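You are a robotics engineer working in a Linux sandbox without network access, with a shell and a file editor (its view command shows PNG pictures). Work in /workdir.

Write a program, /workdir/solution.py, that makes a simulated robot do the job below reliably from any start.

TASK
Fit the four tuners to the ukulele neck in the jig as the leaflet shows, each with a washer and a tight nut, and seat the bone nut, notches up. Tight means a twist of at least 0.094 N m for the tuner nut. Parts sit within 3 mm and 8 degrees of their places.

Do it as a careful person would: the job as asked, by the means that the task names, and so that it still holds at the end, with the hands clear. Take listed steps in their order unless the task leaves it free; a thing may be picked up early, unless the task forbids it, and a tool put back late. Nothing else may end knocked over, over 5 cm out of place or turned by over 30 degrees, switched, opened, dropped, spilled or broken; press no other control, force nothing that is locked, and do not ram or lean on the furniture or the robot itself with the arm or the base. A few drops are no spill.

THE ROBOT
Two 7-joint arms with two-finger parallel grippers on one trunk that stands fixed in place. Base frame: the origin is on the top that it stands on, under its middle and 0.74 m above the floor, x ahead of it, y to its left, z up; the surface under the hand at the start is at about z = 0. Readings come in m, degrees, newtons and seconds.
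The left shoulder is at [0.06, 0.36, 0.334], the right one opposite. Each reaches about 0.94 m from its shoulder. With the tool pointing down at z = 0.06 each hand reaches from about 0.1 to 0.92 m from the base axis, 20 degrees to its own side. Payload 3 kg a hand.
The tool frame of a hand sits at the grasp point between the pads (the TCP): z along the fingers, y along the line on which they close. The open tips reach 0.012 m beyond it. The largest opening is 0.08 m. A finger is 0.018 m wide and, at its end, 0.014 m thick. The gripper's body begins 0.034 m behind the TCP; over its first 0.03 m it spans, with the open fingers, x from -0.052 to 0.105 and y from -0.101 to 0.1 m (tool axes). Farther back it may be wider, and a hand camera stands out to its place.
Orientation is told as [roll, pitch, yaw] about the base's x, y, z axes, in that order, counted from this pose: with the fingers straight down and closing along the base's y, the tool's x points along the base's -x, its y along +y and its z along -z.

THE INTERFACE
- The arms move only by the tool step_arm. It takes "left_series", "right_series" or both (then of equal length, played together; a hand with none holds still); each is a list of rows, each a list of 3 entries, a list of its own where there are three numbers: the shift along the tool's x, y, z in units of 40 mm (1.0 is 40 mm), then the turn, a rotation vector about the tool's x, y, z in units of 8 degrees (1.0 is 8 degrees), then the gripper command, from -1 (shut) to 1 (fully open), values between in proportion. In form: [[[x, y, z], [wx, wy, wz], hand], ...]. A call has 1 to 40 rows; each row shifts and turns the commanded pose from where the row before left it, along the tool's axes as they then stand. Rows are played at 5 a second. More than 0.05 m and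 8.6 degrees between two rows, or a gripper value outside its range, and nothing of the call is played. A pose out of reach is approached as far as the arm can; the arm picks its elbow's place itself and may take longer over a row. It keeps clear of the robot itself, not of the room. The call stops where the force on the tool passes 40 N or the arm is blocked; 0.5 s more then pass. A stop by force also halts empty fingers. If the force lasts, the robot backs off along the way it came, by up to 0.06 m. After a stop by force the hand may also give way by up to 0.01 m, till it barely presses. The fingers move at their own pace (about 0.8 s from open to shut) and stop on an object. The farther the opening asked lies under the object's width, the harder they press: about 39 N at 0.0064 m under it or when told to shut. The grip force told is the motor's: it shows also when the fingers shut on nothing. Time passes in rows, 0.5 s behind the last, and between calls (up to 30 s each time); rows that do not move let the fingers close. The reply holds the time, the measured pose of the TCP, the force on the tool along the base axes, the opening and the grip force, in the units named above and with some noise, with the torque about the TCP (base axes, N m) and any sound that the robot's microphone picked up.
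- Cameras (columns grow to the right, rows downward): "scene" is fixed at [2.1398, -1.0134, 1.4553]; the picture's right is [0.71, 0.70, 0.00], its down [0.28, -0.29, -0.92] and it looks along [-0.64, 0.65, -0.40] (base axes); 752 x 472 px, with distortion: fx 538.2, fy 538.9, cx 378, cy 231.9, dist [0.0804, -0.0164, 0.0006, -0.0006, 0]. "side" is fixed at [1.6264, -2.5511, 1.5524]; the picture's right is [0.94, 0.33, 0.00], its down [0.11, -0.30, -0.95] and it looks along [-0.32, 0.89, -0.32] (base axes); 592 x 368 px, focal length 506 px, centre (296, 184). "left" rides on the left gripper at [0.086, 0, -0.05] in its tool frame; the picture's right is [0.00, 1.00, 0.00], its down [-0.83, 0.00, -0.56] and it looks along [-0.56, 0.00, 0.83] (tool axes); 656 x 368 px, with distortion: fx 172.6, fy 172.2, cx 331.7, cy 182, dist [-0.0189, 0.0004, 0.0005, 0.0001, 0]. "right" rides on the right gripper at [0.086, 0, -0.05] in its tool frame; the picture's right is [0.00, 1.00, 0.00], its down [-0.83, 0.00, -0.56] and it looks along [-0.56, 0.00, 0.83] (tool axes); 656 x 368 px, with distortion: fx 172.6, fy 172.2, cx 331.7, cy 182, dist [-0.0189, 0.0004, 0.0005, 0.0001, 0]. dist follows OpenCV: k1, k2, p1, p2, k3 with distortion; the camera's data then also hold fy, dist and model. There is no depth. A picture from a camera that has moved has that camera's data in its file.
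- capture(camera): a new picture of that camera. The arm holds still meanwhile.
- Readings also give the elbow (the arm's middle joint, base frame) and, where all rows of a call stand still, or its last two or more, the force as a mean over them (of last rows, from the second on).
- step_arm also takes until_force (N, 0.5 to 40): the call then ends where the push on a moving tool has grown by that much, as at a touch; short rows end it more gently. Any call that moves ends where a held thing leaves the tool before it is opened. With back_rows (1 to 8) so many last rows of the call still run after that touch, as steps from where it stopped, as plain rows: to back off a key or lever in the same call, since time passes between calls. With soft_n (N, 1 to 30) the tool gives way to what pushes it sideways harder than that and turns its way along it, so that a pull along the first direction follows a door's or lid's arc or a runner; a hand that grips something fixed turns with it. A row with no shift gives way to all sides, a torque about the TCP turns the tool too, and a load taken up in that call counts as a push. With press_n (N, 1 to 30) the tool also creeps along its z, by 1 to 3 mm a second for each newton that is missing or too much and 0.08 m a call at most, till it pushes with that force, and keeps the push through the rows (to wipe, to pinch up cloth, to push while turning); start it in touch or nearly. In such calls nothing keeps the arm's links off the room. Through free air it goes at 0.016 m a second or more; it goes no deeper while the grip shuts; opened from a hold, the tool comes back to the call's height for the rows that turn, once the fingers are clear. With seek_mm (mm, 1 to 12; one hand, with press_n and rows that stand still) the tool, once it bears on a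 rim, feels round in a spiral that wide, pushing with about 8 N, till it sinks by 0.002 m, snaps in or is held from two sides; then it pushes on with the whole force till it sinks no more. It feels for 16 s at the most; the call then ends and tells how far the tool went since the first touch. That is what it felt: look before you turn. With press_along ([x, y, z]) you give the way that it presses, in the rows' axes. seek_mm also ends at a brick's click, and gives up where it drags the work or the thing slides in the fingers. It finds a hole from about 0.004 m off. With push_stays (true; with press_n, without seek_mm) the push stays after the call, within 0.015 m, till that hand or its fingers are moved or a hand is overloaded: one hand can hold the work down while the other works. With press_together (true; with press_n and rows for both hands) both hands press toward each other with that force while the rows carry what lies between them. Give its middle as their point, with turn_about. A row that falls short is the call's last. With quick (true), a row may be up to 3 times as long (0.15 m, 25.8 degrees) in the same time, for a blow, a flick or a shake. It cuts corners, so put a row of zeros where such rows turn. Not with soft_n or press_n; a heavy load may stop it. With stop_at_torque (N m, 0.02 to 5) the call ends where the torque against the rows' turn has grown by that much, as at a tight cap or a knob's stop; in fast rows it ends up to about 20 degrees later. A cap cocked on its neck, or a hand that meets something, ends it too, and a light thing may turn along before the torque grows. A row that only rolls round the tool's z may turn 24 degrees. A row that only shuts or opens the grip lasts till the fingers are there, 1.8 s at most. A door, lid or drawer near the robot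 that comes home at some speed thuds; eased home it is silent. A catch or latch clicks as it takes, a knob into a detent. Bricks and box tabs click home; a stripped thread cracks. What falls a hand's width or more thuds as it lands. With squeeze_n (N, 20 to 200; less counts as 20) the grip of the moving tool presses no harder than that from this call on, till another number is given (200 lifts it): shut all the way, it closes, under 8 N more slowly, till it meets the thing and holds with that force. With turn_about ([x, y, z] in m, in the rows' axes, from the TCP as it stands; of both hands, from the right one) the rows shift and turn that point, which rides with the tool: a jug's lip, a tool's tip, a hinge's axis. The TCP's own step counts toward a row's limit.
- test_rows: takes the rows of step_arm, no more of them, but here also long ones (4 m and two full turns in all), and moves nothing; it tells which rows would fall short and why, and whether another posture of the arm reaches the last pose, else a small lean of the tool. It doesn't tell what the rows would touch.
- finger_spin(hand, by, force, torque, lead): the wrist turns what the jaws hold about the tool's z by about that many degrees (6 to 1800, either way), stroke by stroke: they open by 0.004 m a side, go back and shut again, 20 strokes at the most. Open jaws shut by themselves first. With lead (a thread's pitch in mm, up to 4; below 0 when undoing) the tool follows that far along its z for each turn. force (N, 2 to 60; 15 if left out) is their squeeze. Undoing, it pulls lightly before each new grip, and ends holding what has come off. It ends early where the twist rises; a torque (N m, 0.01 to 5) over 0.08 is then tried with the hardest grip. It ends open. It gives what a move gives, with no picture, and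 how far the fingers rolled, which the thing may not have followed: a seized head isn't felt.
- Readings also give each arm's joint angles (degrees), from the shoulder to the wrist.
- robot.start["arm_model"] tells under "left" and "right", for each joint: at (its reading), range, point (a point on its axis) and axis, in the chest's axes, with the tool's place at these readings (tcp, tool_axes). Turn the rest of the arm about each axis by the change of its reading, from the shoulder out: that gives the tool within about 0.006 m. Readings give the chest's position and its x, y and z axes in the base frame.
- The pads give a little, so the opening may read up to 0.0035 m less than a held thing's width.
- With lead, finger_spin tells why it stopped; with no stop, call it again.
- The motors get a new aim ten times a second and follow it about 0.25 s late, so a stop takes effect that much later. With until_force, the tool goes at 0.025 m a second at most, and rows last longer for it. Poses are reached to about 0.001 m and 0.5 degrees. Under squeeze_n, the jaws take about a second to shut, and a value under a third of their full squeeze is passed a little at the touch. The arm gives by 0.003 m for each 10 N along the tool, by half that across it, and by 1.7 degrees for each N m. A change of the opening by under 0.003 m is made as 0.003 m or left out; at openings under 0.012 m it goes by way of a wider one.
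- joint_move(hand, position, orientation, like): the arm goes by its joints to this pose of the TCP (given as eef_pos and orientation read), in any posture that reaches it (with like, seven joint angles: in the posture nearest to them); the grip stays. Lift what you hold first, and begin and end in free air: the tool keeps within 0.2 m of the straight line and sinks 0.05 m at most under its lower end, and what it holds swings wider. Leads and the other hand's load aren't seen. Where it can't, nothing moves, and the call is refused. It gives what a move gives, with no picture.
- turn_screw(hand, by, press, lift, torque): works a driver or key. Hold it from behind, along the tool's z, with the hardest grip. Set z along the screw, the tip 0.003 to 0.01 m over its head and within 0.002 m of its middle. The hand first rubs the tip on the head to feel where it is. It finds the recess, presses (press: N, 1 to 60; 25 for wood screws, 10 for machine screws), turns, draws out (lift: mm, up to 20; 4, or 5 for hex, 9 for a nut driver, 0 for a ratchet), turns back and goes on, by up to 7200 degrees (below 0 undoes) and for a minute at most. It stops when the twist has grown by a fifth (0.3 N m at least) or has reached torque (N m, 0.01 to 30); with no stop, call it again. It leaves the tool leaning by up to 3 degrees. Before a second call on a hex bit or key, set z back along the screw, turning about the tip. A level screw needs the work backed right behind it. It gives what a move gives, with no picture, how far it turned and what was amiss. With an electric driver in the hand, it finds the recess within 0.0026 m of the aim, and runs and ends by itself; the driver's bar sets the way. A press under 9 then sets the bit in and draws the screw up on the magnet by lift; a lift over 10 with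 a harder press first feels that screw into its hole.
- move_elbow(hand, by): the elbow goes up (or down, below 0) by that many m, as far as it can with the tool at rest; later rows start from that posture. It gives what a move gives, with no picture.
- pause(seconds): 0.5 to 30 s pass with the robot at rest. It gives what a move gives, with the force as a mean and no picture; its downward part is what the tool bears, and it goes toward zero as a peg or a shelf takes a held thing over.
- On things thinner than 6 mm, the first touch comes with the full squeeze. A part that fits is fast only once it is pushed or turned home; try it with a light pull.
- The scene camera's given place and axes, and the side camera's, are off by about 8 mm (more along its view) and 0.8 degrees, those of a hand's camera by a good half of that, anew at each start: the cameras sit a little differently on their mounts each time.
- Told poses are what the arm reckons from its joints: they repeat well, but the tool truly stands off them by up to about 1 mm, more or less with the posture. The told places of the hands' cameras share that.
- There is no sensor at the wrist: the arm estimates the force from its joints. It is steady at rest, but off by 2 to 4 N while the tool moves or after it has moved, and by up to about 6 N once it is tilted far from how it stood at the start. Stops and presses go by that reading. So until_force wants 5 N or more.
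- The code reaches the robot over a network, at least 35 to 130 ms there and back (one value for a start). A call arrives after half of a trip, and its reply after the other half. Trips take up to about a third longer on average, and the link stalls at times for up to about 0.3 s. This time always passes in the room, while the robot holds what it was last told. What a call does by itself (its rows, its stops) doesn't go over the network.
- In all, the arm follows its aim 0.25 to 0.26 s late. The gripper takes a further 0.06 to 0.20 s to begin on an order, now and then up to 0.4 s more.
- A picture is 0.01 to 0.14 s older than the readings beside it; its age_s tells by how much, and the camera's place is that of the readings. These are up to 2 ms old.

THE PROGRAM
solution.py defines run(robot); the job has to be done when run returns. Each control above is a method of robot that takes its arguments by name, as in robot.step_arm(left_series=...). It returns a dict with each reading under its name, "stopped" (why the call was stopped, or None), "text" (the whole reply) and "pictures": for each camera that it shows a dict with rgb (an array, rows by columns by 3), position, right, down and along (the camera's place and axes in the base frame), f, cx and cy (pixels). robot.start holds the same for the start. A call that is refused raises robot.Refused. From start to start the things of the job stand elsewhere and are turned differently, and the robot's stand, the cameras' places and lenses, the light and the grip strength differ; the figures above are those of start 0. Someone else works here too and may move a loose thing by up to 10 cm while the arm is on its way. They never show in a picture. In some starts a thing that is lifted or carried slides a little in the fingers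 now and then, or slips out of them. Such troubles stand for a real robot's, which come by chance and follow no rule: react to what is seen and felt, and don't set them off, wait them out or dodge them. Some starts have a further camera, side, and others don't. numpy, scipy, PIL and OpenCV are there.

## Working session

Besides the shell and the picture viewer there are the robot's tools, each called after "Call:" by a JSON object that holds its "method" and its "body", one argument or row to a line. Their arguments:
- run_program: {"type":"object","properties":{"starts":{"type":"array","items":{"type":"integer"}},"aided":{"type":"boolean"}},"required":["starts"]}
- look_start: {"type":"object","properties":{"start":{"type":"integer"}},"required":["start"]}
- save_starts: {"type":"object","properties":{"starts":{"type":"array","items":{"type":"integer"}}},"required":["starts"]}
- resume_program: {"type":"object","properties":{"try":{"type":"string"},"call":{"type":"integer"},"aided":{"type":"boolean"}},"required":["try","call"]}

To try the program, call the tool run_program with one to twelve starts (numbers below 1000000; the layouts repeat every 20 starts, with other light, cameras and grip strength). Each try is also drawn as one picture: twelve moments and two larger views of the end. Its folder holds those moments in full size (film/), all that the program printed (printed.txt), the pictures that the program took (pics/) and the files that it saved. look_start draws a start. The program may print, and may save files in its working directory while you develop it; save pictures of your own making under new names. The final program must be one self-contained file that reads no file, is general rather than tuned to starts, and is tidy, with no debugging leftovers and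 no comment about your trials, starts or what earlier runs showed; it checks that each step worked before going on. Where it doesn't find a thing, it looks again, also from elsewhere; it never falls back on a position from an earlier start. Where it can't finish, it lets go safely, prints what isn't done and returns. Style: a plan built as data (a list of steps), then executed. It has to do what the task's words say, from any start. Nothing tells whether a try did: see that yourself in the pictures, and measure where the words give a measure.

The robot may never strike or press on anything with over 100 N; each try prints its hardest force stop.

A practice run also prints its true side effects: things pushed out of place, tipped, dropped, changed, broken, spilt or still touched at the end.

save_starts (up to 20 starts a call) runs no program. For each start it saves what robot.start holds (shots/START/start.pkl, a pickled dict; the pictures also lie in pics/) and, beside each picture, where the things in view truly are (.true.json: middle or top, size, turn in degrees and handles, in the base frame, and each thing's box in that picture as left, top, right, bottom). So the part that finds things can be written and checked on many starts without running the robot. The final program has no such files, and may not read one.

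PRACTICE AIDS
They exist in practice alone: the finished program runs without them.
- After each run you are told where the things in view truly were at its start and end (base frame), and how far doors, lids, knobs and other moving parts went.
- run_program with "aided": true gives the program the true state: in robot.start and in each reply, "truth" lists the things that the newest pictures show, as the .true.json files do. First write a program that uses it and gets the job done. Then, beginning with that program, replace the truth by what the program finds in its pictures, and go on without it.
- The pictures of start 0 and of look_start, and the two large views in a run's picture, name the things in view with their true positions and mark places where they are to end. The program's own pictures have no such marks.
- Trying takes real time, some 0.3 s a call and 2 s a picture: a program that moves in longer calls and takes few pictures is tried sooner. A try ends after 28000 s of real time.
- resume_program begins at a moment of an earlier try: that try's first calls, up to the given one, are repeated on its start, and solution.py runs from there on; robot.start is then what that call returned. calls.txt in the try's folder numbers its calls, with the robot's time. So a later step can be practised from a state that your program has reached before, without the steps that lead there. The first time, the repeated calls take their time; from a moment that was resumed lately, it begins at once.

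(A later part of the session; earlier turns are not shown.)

```bash
cd /workdir && wc -l src/* && cat build.sh dev.sh && ls dev runs | head -120
```

```text
  120 src/10_geometry.py
  247 src/20_shapes.py
  260 src/30_vision.py
  242 src/40_find.py
  132 src/50_arm.py
  120 src/60_bench.py
  288 src/70_stock.py
  340 src/80_handling.py
  226 src/90_job.py
 1975 total
#!/bin/bash
cd /workdir; cat src/*.py "$@" > solution.py; python3 -m py_compile solution.py && wc -l solution.py; rm -rf __pycache__
#!/bin/bash
cd /workdir; ./build.sh dev/dbg.py dev/trace.py
dev:
around.sh
base0.py
cal0_right.npy
collect.py
dbg.py
deadzone.py
e.py
ed.py
exp1.py
exp10r.py
exp11r.py
exp1r.py
exp2r.py
exp3r.py
exp4r.py
exp5r.py
exp6r.py
exp7r.py
exp8r.py
exp9r.py
fake.py
geo.py
inhand.py
lib.py
m_jig.py
m_neck.py
m_small.py
m_tun.py
plan_test.py
resume.txt
snap.py
t_a.py
t_b.py
trace.py
truth.py
vis.py
x1.py

runs:
002_start0
003_start0
004_start0
005_start0
006_start0
007_start0
008_start0
009_start6
010_start6
011_start6
012_start6
013_start6
014_start6
015_start6
016_start6
017_start6
018_start6
019_start6
020_start6
021_start6
022_start6
023_start6
024_start6
025_start6
026_start6
027_start17
027_start8
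028_start0
028_start1
028_start17
028_start2
028_start3
028_start4
028_start5
028_start7
028_start8
028_start9
029_start10
029_start11
029_start12
029_start13
029_start14
029_start15
029_start16
029_start18
029_start19
029_start6
030_start19
030_start6
031_start19
032_start19
033_start19
034_start19
035_start0
035_start1
035_start10
035_start12
035_start15
035_start17
035_start2
035_start3
035_start6
035_start8
036_start8
037_start11
037_start13
037_start14
037_start16
037_start17
037_start18
037_start2
037_start4
037_start5
037_start7
037_start8
037_start9
```

```bash
cd /workdir && cat src/80_handling.py
```

```text
# ---------------------------------------------------------------- grasps and seats

ALL_ROUND = range(0, 360, 15)


@dataclass(frozen=True, eq=False)
class Grasp:
    pose: np.ndarray  # of the tool in the part's frame, as the jaws close
    hold: np.ndarray  # of the part in the tool's frame, once it is pressed between them
    width: float
    cost: float
    lowest: float  # how far above its seat the part is brought; None if the grasp only serves to move it


def grasps(frame, width, headings, leans, pads, lowest=None, cost=0.0, skews=(0,)):
    """Grasps that close across a frame's z, lean about the closing line and have its origin at (x, z) on the pads."""
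    found = []
    for heading, lean, skew, (x, z) in itertools.product(headings, leans, skews, pads):
        jaws, pad = frame @ tool_down((0, 0, 0), heading) @ turn(Y, lean), shift(-x, 0, -z)
        found.append(Grasp(jaws @ turn(X, skew) @ pad, inverse(jaws @ pad), width,
                           cost + 0.5 * abs(lean) + abs(skew) + 2 * abs(x), lowest))
    return found


def tuner_grasps(side):
    bush, knob = shift(0, 0, 26), shift(31, 5 * side, 6) @ turn(X, 90)
    return (grasps(bush, 7.7, ALL_ROUND, steps(30, 10), [(0, 2)], -4)
            + grasps(bush, 7.7, ALL_ROUND, steps(90, 10), [(0, 2), (-4, 8), (4, 8)])
            + grasps(knob, 5.6, (0, 180), steps(180, 15), [(0, 8)], cost=30, skews=steps(20, 10)))


def neck_grasps():
    found = []
    for y in (20, 0, 45, -25, 70):
        middle, width, leans, cost = shift(0, y, 70), 38.9 + 0.039 * y, steps(20, 10), abs(y - 20) / 2
        found += grasps(middle, width, [-90], leans, [(0, 6)], -1.5, cost)
        for roll, span, pad in ((0, width, 6), (-90, 20, 4), (90, 20, 4), (180, width, 8)):
            found += grasps(middle @ turn(Y, roll), span, (-90, 90), leans, [(0, pad)], None, cost, steps(20, 10))
    return found


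def washer_grasps():
    rim, headings = shift(0, 0, WASHER_HEIGHT / 2), np.arange(0, 360, 7.5)
    return ([grasp for lean in steps(20, 5)
             for grasp in grasps(rim, 17, headings, [lean], [(0, 5.5 + 0.12 * abs(lean))], 9.5)]
            + grasps(rim, 17, ALL_ROUND, [0], [(0, 11.3)], 9.5, cost=40)
            + grasps(rim, 17, ALL_ROUND, steps(90, 10), [(0, 9.5), (-8.3, 11.7), (8.3, 11.7)], cost=40))


def nut_grasps():
    middle, flats = shift(0, 0, NUT_HEIGHT / 2), range(0, 360, 60)
    return (grasps(middle, 13.1, flats, [0], [(0, 10)], 3)
            + grasps(middle, 13.1, flats, steps(90, 10), [(x, 10) for x in (0, -6, 6, -9, 9)])
            + grasps(middle, 14.0, ALL_ROUND, steps(90, 10), [(x, 10) for x in (0, -5, 5)], cost=25))


def bone_grasps():
    faces, ends = (-90, 90), (0, 180)
    return (grasps(shift(0, 0, 7.5), 5, faces, [0], [(x, 10.2) for x in (0, -4, 4)], 1)
            + grasps(shift(0, 0, 6), 5, faces, steps(60, 10), [(x, 9) for x in (0, -12, 12)])
            + grasps(shift(0, 0, 5), 36, ends, steps(180, 10), [(0, 9), (-7.5, 10.9), (7.5, 10.9)]))


@dataclass(frozen=True, eq=False)
class Recipe:
    """How a part is held and brought into its seat."""
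    grasps: list
    hover: float  # height over the seat at which it is clear of everything
    entered: float  # if it stops higher than this over the seat, it stands on a rim
    force: float  # that ends the way down
    squeeze: float = 200


RECIPES = {
    TUNERS[1]: Recipe(tuner_grasps(1), 14, 3.5, 12),
    TUNERS[-1]: Recipe(tuner_grasps(-1), 14, 3.5, 12),
    NECK: Recipe(neck_grasps(), 38, 2, 12),
    WASHER: Recipe(washer_grasps(), 26, 15, 5, squeeze=20),
    NUT: Recipe(nut_grasps(), 25, 12.5, 6),
    BONE: Recipe(bone_grasps(), 12, 2.2, 8)}
MARGINS = [(14, 3.0, 0), (9, 1.5, 20), (5, 0.5, 50)]  # opening over the part's width, room kept, cost
LANE_X, LANE_Y, LANE_HEIGHT = 115, 265, 75  # the way round the jig on which parts are carried
RELEASE = 9  # how much wider than the part the jaws open to let go


def drawn_back(pose, length):
    """A tool pose drawn back along the jaws' faces, as nearly upward as they allow."""
    return shift(*length * unit(Z - pose[2, 1] * pose[:3, 1])) @ pose


def hand_tilt(pose):
    return 180 - tilt(pose)


def attitudes(shape, hold, width, drop=0.0):
    """Tool poses that set a held part on a spot at the origin, with their costs; round it the floor may drop."""
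    fingers, options = finger_shape(round(width + RELEASE)).corners, []
    for lean in steps(55, 5):
        tool = FINGERS_DOWN @ turn(Y, lean)
        bottom, fingertip, hand = (apply(tool, corners)[:, 2].min() for corners in (
            apply(hold, shape.corners), fingers, HAND.corners + 3 * Z))
        fall = max(0, bottom - min(fingertip, hand + drop) + 1)
        if fall < 5:
            options.append((tilt(tool @ hold) + 0.3 * abs(lean) + 3 * fall + 0.2 * drop,
                            raised(tool, fall + 0.5 - bottom)))
    return sorted(options, key=lambda option: option[0])


def on_rest(roll, yaw):
    """The neck's pose on the mat with its head just above the rest."""
    rolled = turn(Y, roll) @ shift(*-HEAD.centre)
    head, heel = (apply(rolled, NECK.corners[end * NECK.corners[:, 1] > 100])[:, 2].min() for end in (-1, 1))
    pitch = np.degrees(np.arctan2(MAT_TOP - heel - REST_TOP + head, 315))
    return shift(*REST_MIDDLE) @ shift(0, 0, 1 - head) @ turn(Z, yaw) @ turn(X, pitch) @ rolled


# ---------------------------------------------------------------- taking and putting down

class Handler(Stock):
    """Plans and makes the moves with a part in the hand."""

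    def jaws_fit(self, arm, pose, opening, margin, ignore=None):
        """Whether the hand can come down to a pose with this opening, keeping a margin to its sides."""
        return (all(arm.reaches(drawn_back(pose, back), 3, 170) for back in (0, 40))
                and self.room(arm, pose, opening, ignore) > -0.4
                and all(self.room(arm, drawn_back(pose, back), opening, ignore) > margin
                        for back in (margin + 0.6, 10, 20, 30, 40)))

    def takings(self, part, rate):
        """Arm, grasp and opening for each way to take a part, roomy and well rated ones first."""
        options = []
        for rank, arm in enumerate(self.arms_for(part.centre)):
            for grasp in RECIPES[part.shape].grasps:
                pose = part.pose @ grasp.pose
                cost = rate(arm, grasp) if hand_tilt(pose) < 52 else None
                if cost is not None:
                    cost += 100 * rank + hand_tilt(pose) / 2 + arm.strain(pose)
                    options += [(cost + extra, arm, grasp, grasp.width + wider, margin)
                                for wider, margin, extra in MARGINS]
        for _, arm, grasp, opening, margin in sorted(options, key=lambda option: option[0]):
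            pose, shut = part.pose @ grasp.pose, grasp.width + 2
            if (self.jaws_fit(arm, pose, opening, margin) and self.room(arm, pose, shut, part) > -0.4
                    and Thing(finger_shape(round(shut)), np.eye(4)).clearance(Thing(part.shape, grasp.hold)) > 0):
                yield arm, grasp, opening

    def free_seats(self, arm, part, grasp):
        """Vacant seats and the tool pose at each: the least strained first, and those behind others."""
        options = [(seat, raised(self.jig.pose @ seat @ grasp.pose, max(0, grasp.lowest))) for seat in self.vacant(part)]
        return sorted(options, key=lambda option: arm.strain(option[1]) - flat_distance(option[1][:3, 3], part.centre) / 20)

    def fittings(self, part):
        """Arm, grasp, opening and seat for each way to fit a part from where it lies."""
        def rate(arm, grasp):
            if grasp.lowest is None or (part is self.neck and arm is self.right):
                return None
            if part.shape in (WASHER, NUT):
                return grasp.cost
            return min((grasp.cost + arm.strain(pose) for _, pose in self.free_seats(arm, part, grasp)), default=None)

        for arm, grasp, opening in self.takings(part, rate):
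            for seat, pose in self.free_seats(arm, part, grasp):
                if arm.reaches(pose) and self.jaws_fit(arm, pose, grasp.width + RELEASE, 0.5, part):
                    yield arm, grasp, opening, seat
                    break

    def clear_spots(self, arm, part):
        """Level spots with room for a part, each with the drop around it: on the mat and on the neck's rest."""
        heights = Ground([thing for thing in self.things if thing is not part])
        disc = np.vstack([ring(radius, 0, 40) for radius in range(4, 56, 6)])
        places = apply(self.mat.pose, grid(np.arange(-50, 215, 12), steps(460, 12)).reshape(-1, 3))
        places = [place + heights.under(place) * Z for place in places
                  if np.ptp(heights.under(place + disc)) == 0 and heights.under(place) < MAT_TOP + 1]
        places.sort(key=lambda place: flat_distance(place, part.centre) + flat_distance(place, arm.shoulder + 430 * X))
        return {0.0: places[:30:5], REST_TOP - MAT_TOP: [apply(self.mat.pose, REST_MIDDLE)]}

    def ways_down(self, part, hold, width):
        """Cost, tool pose and drop of the attitudes in which a part can be set down, the best first."""
        drops = [0.0] + [REST_TOP - MAT_TOP] * (self.neck.seat is not None)
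        return sorted(((cost, tool, drop) for drop in drops for cost, tool in attitudes(part.shape, hold, width, drop)[:3]),
                      key=lambda option: option[0])

    def resting_places(self, arm, part, hold, width):
        """Tool poses that leave a part on a clear spot, as upright as may be."""
        if part is self.neck:
            poses = [self.mat.pose @ on_rest(roll, yaw) @ inverse(hold)
                     for roll in sorted(steps(140, 4), key=abs) for yaw in sorted(steps(12, 4), key=abs)]
        else:
            places = self.clear_spots(arm, part)
            poses = [shift(*place) @ turn(Z, yaw + self.swing) @ shift(*-apply(tool @ hold, part.shape.centre)[:2]) @ tool
                     for _, tool, drop in self.ways_down(part, hold, width) for place in places[drop]
                     for yaw in sorted(steps(180, 30), key=lambda yaw: abs(yaw + 45 * arm.side))]
        for pose in poses:
            if (hand_tilt(pose) < 60 and arm.reaches(pose) and self.jaws_fit(arm, pose, width + RELEASE, 0.5, part)
                    and all(Thing(part.shape, raised(pose @ hold, 3)).clearance(thing) > 0
                            for thing in self.things if thing is not part)):
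                yield pose

    def take_to_fit(self, part):
        """Take a part so that it can be fitted; gives the arm, the grasp and the seat, or None."""
        for arm, grasp, opening, seat in itertools.islice(self.fittings(part), 20):
            if self.take(arm, part, grasp, opening):
                return arm, grasp, seat
        return None

    def rearrange(self, part):
        """Move a part that cannot be fitted from where it lies to a clear spot."""
        def rate(_, grasp):
            costs = [0] if part is self.neck else [way[0] for way in self.ways_down(part, grasp.hold, grasp.width)]
            return costs[0] + grasp.cost / 2 if costs else None

        for arm, grasp, opening in itertools.islice(self.takings(part, rate), 60):
            can_rest = next(self.resting_places(arm, part, grasp.hold, grasp.width), None) is not None
            if can_rest and self.take(arm, part, grasp, opening):
                return self.set_aside(arm)
        raise Trouble("there is no room to take hold of the part")

    def reach_round(self, arm, part, grasp, opening):
        """Bring the open jaws down round a part; tells whether the arm has a way there."""
        pose = part.pose @ grasp.pose
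        self.call_on(arm).asked_opening = opening
        way = self.route(arm, drawn_back(pose, 40))
        if way is None or not arm.can_follow(way + [pose]):
            return False
        self.follow(arm, way)
        self.check_still_there(part, arm.look())
        arm.move(drawn_back(pose, 20), stride=10)
        arm.feel(pose, 4, 8)
        if gap(arm.pose, pose)[0] > 2:
            raise Trouble("the jaws met something on their way down")
        arm.centre_jaws(pose)
        return True

    def take(self, arm, part, grasp, opening):
        """Grip and lift a part; tells whether the arm has a way there."""
        if not self.reach_round(arm, part, grasp, opening):
            return False
        miss = (inverse(arm.pose) @ part.pose @ grasp.pose)[:3, 3]
        arm.grip(0, RECIPES[part.shape].squeeze)
        if not arm.holds(grasp.width):
            arm.grip(opening)
            if part.kind and part.snags > 1:
                self.forget(part)
            raise Trouble("the jaws did not close on the part")
        arm.load, arm.hold, arm.held_width = part, shift(miss[0], 0, miss[2]) @ grasp.hold, grasp.width
        if not arm.move(raised(arm.aim, 60 if part is self.neck else 25), stride=8) or not arm.holds(grasp.width):
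            raise Trouble("the part did not come up with the jaws")
        return True

    def check_still_there(self, part, view):
        hiding = self.screens(part.centre, part)
        pose = fit(part.shape, part.pose, [view], FLAT, COARSE[2:], hiding)
        found, expected = support(part.shape, pose, [view], hiding)
        moved = found < 0.2 * (expected - 15) or np.linalg.norm(apply(pose, part.shape.centre) - part.centre) > 3
        if moved and not part.snags:
            raise (Astray if part is self.neck else Trouble)("the part has moved")

    def let_go(self, arm):
        """Open the jaws and draw back; a neck that stands aslant is rolled on by drawing aside first."""
        part, arm.load = arm.load, None
        arm.grip(arm.held_width + RELEASE)
        if part is self.neck and tilt(part.pose) > 25:
            arm.move(shift(*40 * unit(-arm.aim[:3, 2] * (1, 1, 0)) + 10 * Z) @ arm.aim, stride=3, until_force=20)
        arm.move(drawn_back(arm.aim, 30), stride=8)

    def set_aside(self, arm):
        for pose in itertools.islice(self.resting_places(arm, arm.load, arm.hold, arm.held_width), 12):
            way = self.route(arm, raised(pose, 20))
            if way and arm.can_follow(way + [pose]):
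                self.follow(arm, way)
                arm.feel(pose, 3, 7)
                return self.let_go(arm)
        raise Trouble("there is no clear spot to put the part down")

    def check_hold(self, arm, view):
        """See whether a tuner or the bone nut has slid down or turned between the jaws."""
        part = arm.load
        if part.kind in (TUNER_KIND, BONE_KIND):
            spins = steps(15 * (part.kind is TUNER_KIND), 2.5)
            poses = np.array([raised(part.pose, -slide) @ turn(Z, spin) for slide in np.arange(-2, 9, 0.7) for spin in spins])
            pose = search(part.shape, poses, [view], 1.0, 1)[0]
            pose = fit(part.shape, pose, [view], (0.1, 0.1, 1.5, 0, 0, spins.max() / 4), frame=pose)
            if match(part.shape, pose, [view]) > max(0.35, match(part.shape, part.pose, [view]) + 0.16):
                arm.hold = inverse(arm.pose) @ pose
                part.put(pose)

    def over(self, arm, seat, height):
        """The tool pose that has its load this high over a seat."""
        return raised(self.jig.pose @ seat @ inverse(arm.hold), height)

    def lane(self, arm, end):
        """Tool poses that lead to the head over the open mat; a part that fell beside the neck would be out of reach."""
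        (x, y, _), (end_x, end_y, end_z) = apply(inverse(self.jig.pose), [arm.aim[:3, 3], end[:3, 3]])
        beside = (LANE_X, np.clip(y, -LANE_Y, LANE_Y), LANE_HEIGHT)
        if abs(x) < 40 and abs(y) < 215:
            return []
        if arm.load.kind is TUNER_KIND and y < -215:
            places = [(end_x, -LANE_Y, end_z)]
        else:
            places = [beside, (LANE_X, end_y, end_z)]
        return [shift(*place) @ turn(Z, bearing(place - arm.shoulder) - bearing(end[:3, 3] - arm.shoulder))
                @ shift(*-end[:3, 3]) @ end for place in apply(self.jig.pose, places)]

    def carry(self, arm, seat):
        """Bring the load over its seat, and measure both from there."""
        hover, views = RECIPES[arm.load.shape].hover, []
        for pose in self.lane(arm, self.over(arm, seat, hover + 12)):
            way = self.route(arm, pose)
            if way:
                self.follow(arm, way)
        for height in (hover + 12, hover):
            views.append(arm.look())
            self.check_hold(arm, views[-1])
            if not self.refit_jig(views) and height == hover:
                self.measure_jig(arm)
            self.travel(arm, self.over(arm, seat, height))

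    def insert(self, arm, seat, lowest):
        """Lower the load into its seat, trying small offsets while it lands on a rim."""
        recipe = RECIPES[arm.load.shape]
        self.carry(arm, seat)
        if arm.load.kind is BONE_KIND:
            self.meet_fretboard(arm, seat)
            arm.feel(raised(arm.aim, lowest - self.height_over(arm, seat)), 2, recipe.force)
            if self.height_over(arm, seat) < recipe.entered:
                return
        for offset in np.vstack([ring(0, 0, 1), ring(0.8, 0, 5), ring(1.6, 0, 8)]):
            aside = shift(*offset)
            if offset.any():
                arm.move(raised(arm.aim, 2.5), aside @ self.over(arm, seat, self.height_over(arm, seat) + 2.5))
            arm.feel(aside @ self.over(arm, seat, lowest), 2, recipe.force)
            if not arm.holds(arm.held_width):
                raise Trouble("the part has slipped out of the jaws")
            if self.height_over(arm, seat) < recipe.entered:
                return
        raise Trouble("the part does not go into its place")

    def height_over(self, arm, seat):
        return arm.pose[2, 3] - self.over(arm, seat, 0)[2, 3]
```

```bash
cd /workdir && cat src/90_job.py
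```

```text
# ---------------------------------------------------------------- the job

NUT_TORQUE = 0.16  # N m, well over what counts as tight
THREAD_PITCH = 1.0
THREAD_LENGTH = POCKET_FLOOR + BUSH_TOP - HEAD_TOP - WASHER_HEIGHT  # above the washer

PRESSES = {WASHER_KIND: (12.5, 6), BONE_KIND: (0, 14)}  # opening of the jaws and force


class Job(Handler):
    """The steps of the leaflet."""

    def fit_part(self, kind, count):
        """Fit small parts of a kind till this many are in place."""
        for _ in range(3 + count - len(self.fitted(kind))):
            if len(self.fitted(kind)) >= count:
                return
            part = self.locate(kind)
            arm, seat = self.arms_for(part.centre)[0], self.seat_near(part)
            try:
                if kind is NUT_KIND and seat is not None and tilt(part.pose) < 20:
                    self.finish_nut(arm, part, seat)
                elif self.seat_of(part) is not None:
                    part.seat = self.seat_of(part)
                elif kind is WASHER_KIND and seat is not None:
                    self.settle(arm, part, seat)
                else:
                    self.bring_home(part)
            finally:
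                part.snags += part.seat is None
        if len(self.fitted(kind)) < count:
            raise Trouble(f"the {kind.name} could not be set up for fitting")

    def bring_home(self, part):
        taken = self.take_to_fit(part)
        if taken is None:
            return self.rearrange(part)
        arm, grasp, seat = taken
        self.insert(arm, seat, grasp.lowest)
        if part.kind is NUT_KIND:
            return self.tighten(arm, part, seat, grasp, THREAD_LENGTH)
        self.let_go(arm)
        self.settle(arm, part, seat)

    def settle(self, arm, part, seat):
        """Press a washer or the bone nut home with the fingertips, and look whether the part sits in its seat."""
        part.put(self.jig.pose @ seat)
        if part.kind in PRESSES:
            arm.asked_opening, force = PRESSES[part.kind]
            top = tool_down((*part.pose[:2, 3], part.high[2] + FINGERTIP), tool_yaw(arm.aim))
            self.travel(arm, raised(top, 22))
            arm.grip(arm.asked_opening)
            arm.feel(raised(top, -3), 2, force)
            arm.move(raised(top, 25), stride=8)
        part.seat = self.seat_of(part) if self.inspect(arm, part) else None
        if part.seat is None:
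            raise Trouble(f"the {part.kind.name} is not seen in its place")
        self.move_jig(self.jig.pose)

    def finish_nut(self, arm, nut, seat):
        """Tighten a nut that is already on its post."""
        height = np.clip(nut.pose[2, 3] - seat[2, 3], 0, THREAD_LENGTH)
        nut.put(shift(*apply(self.jig.pose @ seat, height * Z)) @ turn(Z, bearing(nut.pose[:3, 0])))
        grasp = min((grasp for grasp in RECIPES[NUT].grasps if grasp.lowest is not None),
                    key=lambda grasp: arm.strain(nut.pose @ grasp.pose))
        if not self.reach_round(arm, nut, grasp, grasp.width + RELEASE):
            raise Trouble("the nut on the post cannot be reached")
        self.tighten(arm, nut, seat, grasp, height)

    def tighten(self, arm, nut, seat, grasp, height):
        """Run a nut down from a height over its seat till the twist has twice risen to the torque."""
        lowest = apply(self.jig.pose @ seat, grasp.pose[:3, 3])
        arm.load, arm.held_width, stops = None, grasp.width, 0
        while stops < 2 and height > -6:
            arm.read(self.robot.finger_spin(hand=arm.name, by=720, force=15, torque=NUT_TORQUE, lead=THREAD_PITCH))
            arm.forget_aim()
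            arm.asked_opening, twisted = arm.opening, "twist" in (arm.reply["stopped"] or "")
            stops += twisted
            height -= THREAD_PITCH * (arm.reply["fingers rolled"] if twisted else 720) / 360
            arm.move(shift(*lowest + max(0, height) * Z - arm.aim[:3, 3]) @ arm.aim)  # the strokes let the hand drift
        self.let_go(arm)
        nut.put(raised(self.jig.pose @ seat, max(0, height)))
        if stops < 2 or height > 2.5:
            raise Trouble("the nut does not get tight on its washer")
        nut.seat = seat

    def make_room(self):
        """Move away the parts that the hand could not get at with the neck in the jig."""
        lying = self.neck.pose
        for kind in (NUT_KIND, BONE_KIND):
            self.find_missing(kind)
        for part in self.loose(NUT_KIND) + self.loose(BONE_KIND):
            self.neck.put(self.jig.pose)
            near = NECK.distance(apply(inverse(self.jig.pose), [part.centre + 50 * Z]))[0] < 80
            hemmed_in = near and next(self.takings(part, lambda *_: 0), None) is None
            self.neck.put(lying)
            if hemmed_in and part.snags < 2 and part in self.things:
                part.snags += 1
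                if self.inspect(self.call_on(self.arms_for(part.centre)[0]), part):
                    self.rearrange(part)

    def check_tuners(self):
        """See that all tuners are still in their pockets, and put back those that are not."""
        views = self.measure_jig(self.call_on(self.right), 90)
        for tuner in self.fitted(TUNER_KIND):
            if match(tuner.shape, tuner.pose, views, self.screens(tuner.centre, tuner)) < 0.4:
                tuner.seat = None
        self.fit_part(TUNER_KIND, TUNER_KIND.count)

    def fit_neck(self):
        """Put the neck over the posts, turning it on its rest first where it lies the wrong way."""
        if flat_distance(apply(self.neck.pose, HEAD_MIDDLE), apply(self.jig.pose, HEAD_MIDDLE)) > 70:
            self.check_tuners()
        for _ in range(3):
            self.measure_neck()
            self.neck.seat = self.seat_of(self.neck)
            if self.neck.seat is not None:
                return self.move_jig(self.jig.pose)
            try:
                taken = self.take_to_fit(self.neck)
                if taken is None:
                    self.rearrange(self.neck)
                else:
                    self.lower_neck(*taken)
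            finally:
                self.neck.snags += 1
        raise Trouble("the neck is not seen to lie in the jig")

    def lower_neck(self, arm, grasp, seat):
        """Lower the neck with the left hand while the right one watches."""
        recipe = RECIPES[NECK]
        self.travel(arm, self.over(arm, seat, recipe.hover + 4))
        self.watch_neck(self.looks(self.right, apply(self.neck.pose, HEAD_MIDDLE), [(60, 0)], 95, 90))
        for height in (recipe.hover, recipe.hover - 3, 25, 14, 5):
            arm.move(self.over(arm, seat, height), stride=2, until_force=recipe.force)
            self.watch_neck([self.right.look()])
        arm.feel(self.over(arm, seat, grasp.lowest), 2, recipe.force)
        if self.height_over(arm, seat) > 12:
            raise Trouble("the neck does not go down over the posts")
        self.let_go(arm)

    def watch_neck(self, views):
        """Measure how the neck lies in the left hand."""
        frame = self.neck.pose @ shift(*HEAD_MIDDLE)
        pose = fit(NECK, self.neck.pose, views, (3, 3, 3, 1, 1, 0.5), COARSE, frame=frame)
        if match(NECK, pose, views, self.fitted(TUNER_KIND)) < 0.28:
            raise Trouble("the neck's head is not seen where it should be")
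        self.left.hold = inverse(self.left.pose) @ pose
        self.neck.put(pose)

    def clear_hands(self):
        self.park(self.left)
        self.park(self.right)

    def recover(self):
        """After a trouble: back away from the work, and put down what is still held."""
        reply, loads = self.robot.pause(seconds=1), [self.left.load, self.right.load]
        for arm in (self.left, self.right):
            arm.read(reply)
            arm.forget_aim()
            if arm.load and arm.opening < 0.5:
                lost, arm.load = arm.load, None
                if lost.kind:
                    self.forget(lost)
            if arm.pose[2, 3] < 130:
                arm.move(drawn_back(arm.aim, 45), stride=8, until_force=15)
        for arm in (self.left, self.right):
            if arm.load:
                self.set_aside(self.call_on(arm))
        if self.neck and self.neck in loads:
            self.find_fixtures()


@dataclass(frozen=True)
class Step:
    name: str
    action: object
    arguments: tuple = ()


def one_by_one(kind, name):
    return [Step(f"{name} {count}", Job.fit_part, (kind, count)) for count in range(1, kind.count + 1)]


PLAN = [
    Step("find the jig and the neck", Job.find_fixtures),
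    Step("calibrate the left camera", Job.calibrate, ("left",)),
    Step("find the small parts", Job.survey, (SURVEY_CENTRES[1], KINDS[1:])),
    Step("calibrate the right camera", Job.calibrate, ("right",)),
    Step("find the tuners", Job.survey, (SURVEY_CENTRES[0], KINDS[:1])),
    *one_by_one(TUNER_KIND, "put in tuner"),
    Step("make room for the neck", Job.make_room),
    Step("lower the neck over the posts", Job.fit_neck),
    *one_by_one(WASHER_KIND, "put on washer"),
    *one_by_one(NUT_KIND, "screw on and tighten nut"),
    Step("seat the bone nut", Job.fit_part, (BONE_KIND, 1)),
    Step("move the hands clear", Job.clear_hands)]
SWINGS = (0, 45, -45, 90, -90, 20)  # one for each try of a step


def carry_out(job, step):
    """Try a step till it works; tells whether it did."""
    trouble = None
    for job.swing in SWINGS:
        try:
            if trouble:
                job.recover()
            if isinstance(trouble, Astray):
                job.find_fixtures()
            step.action(job, *step.arguments)
            return True
        except (Trouble, job.robot.Refused) as error:
            print(f"{step.name}: {error}")
            trouble = error
    return False


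def run(robot):
    job = Job(robot)
    for number, step in enumerate(PLAN):
        if not carry_out(job, step):
            print("Not done:", "; ".join(step.name for step in PLAN[number:-1]))
            carry_out(job, Step("let go", Job.recover))
            carry_out(job, PLAN[-1])
            return
    print("The tuners, washers, nuts and the bone nut are fitted.")
```

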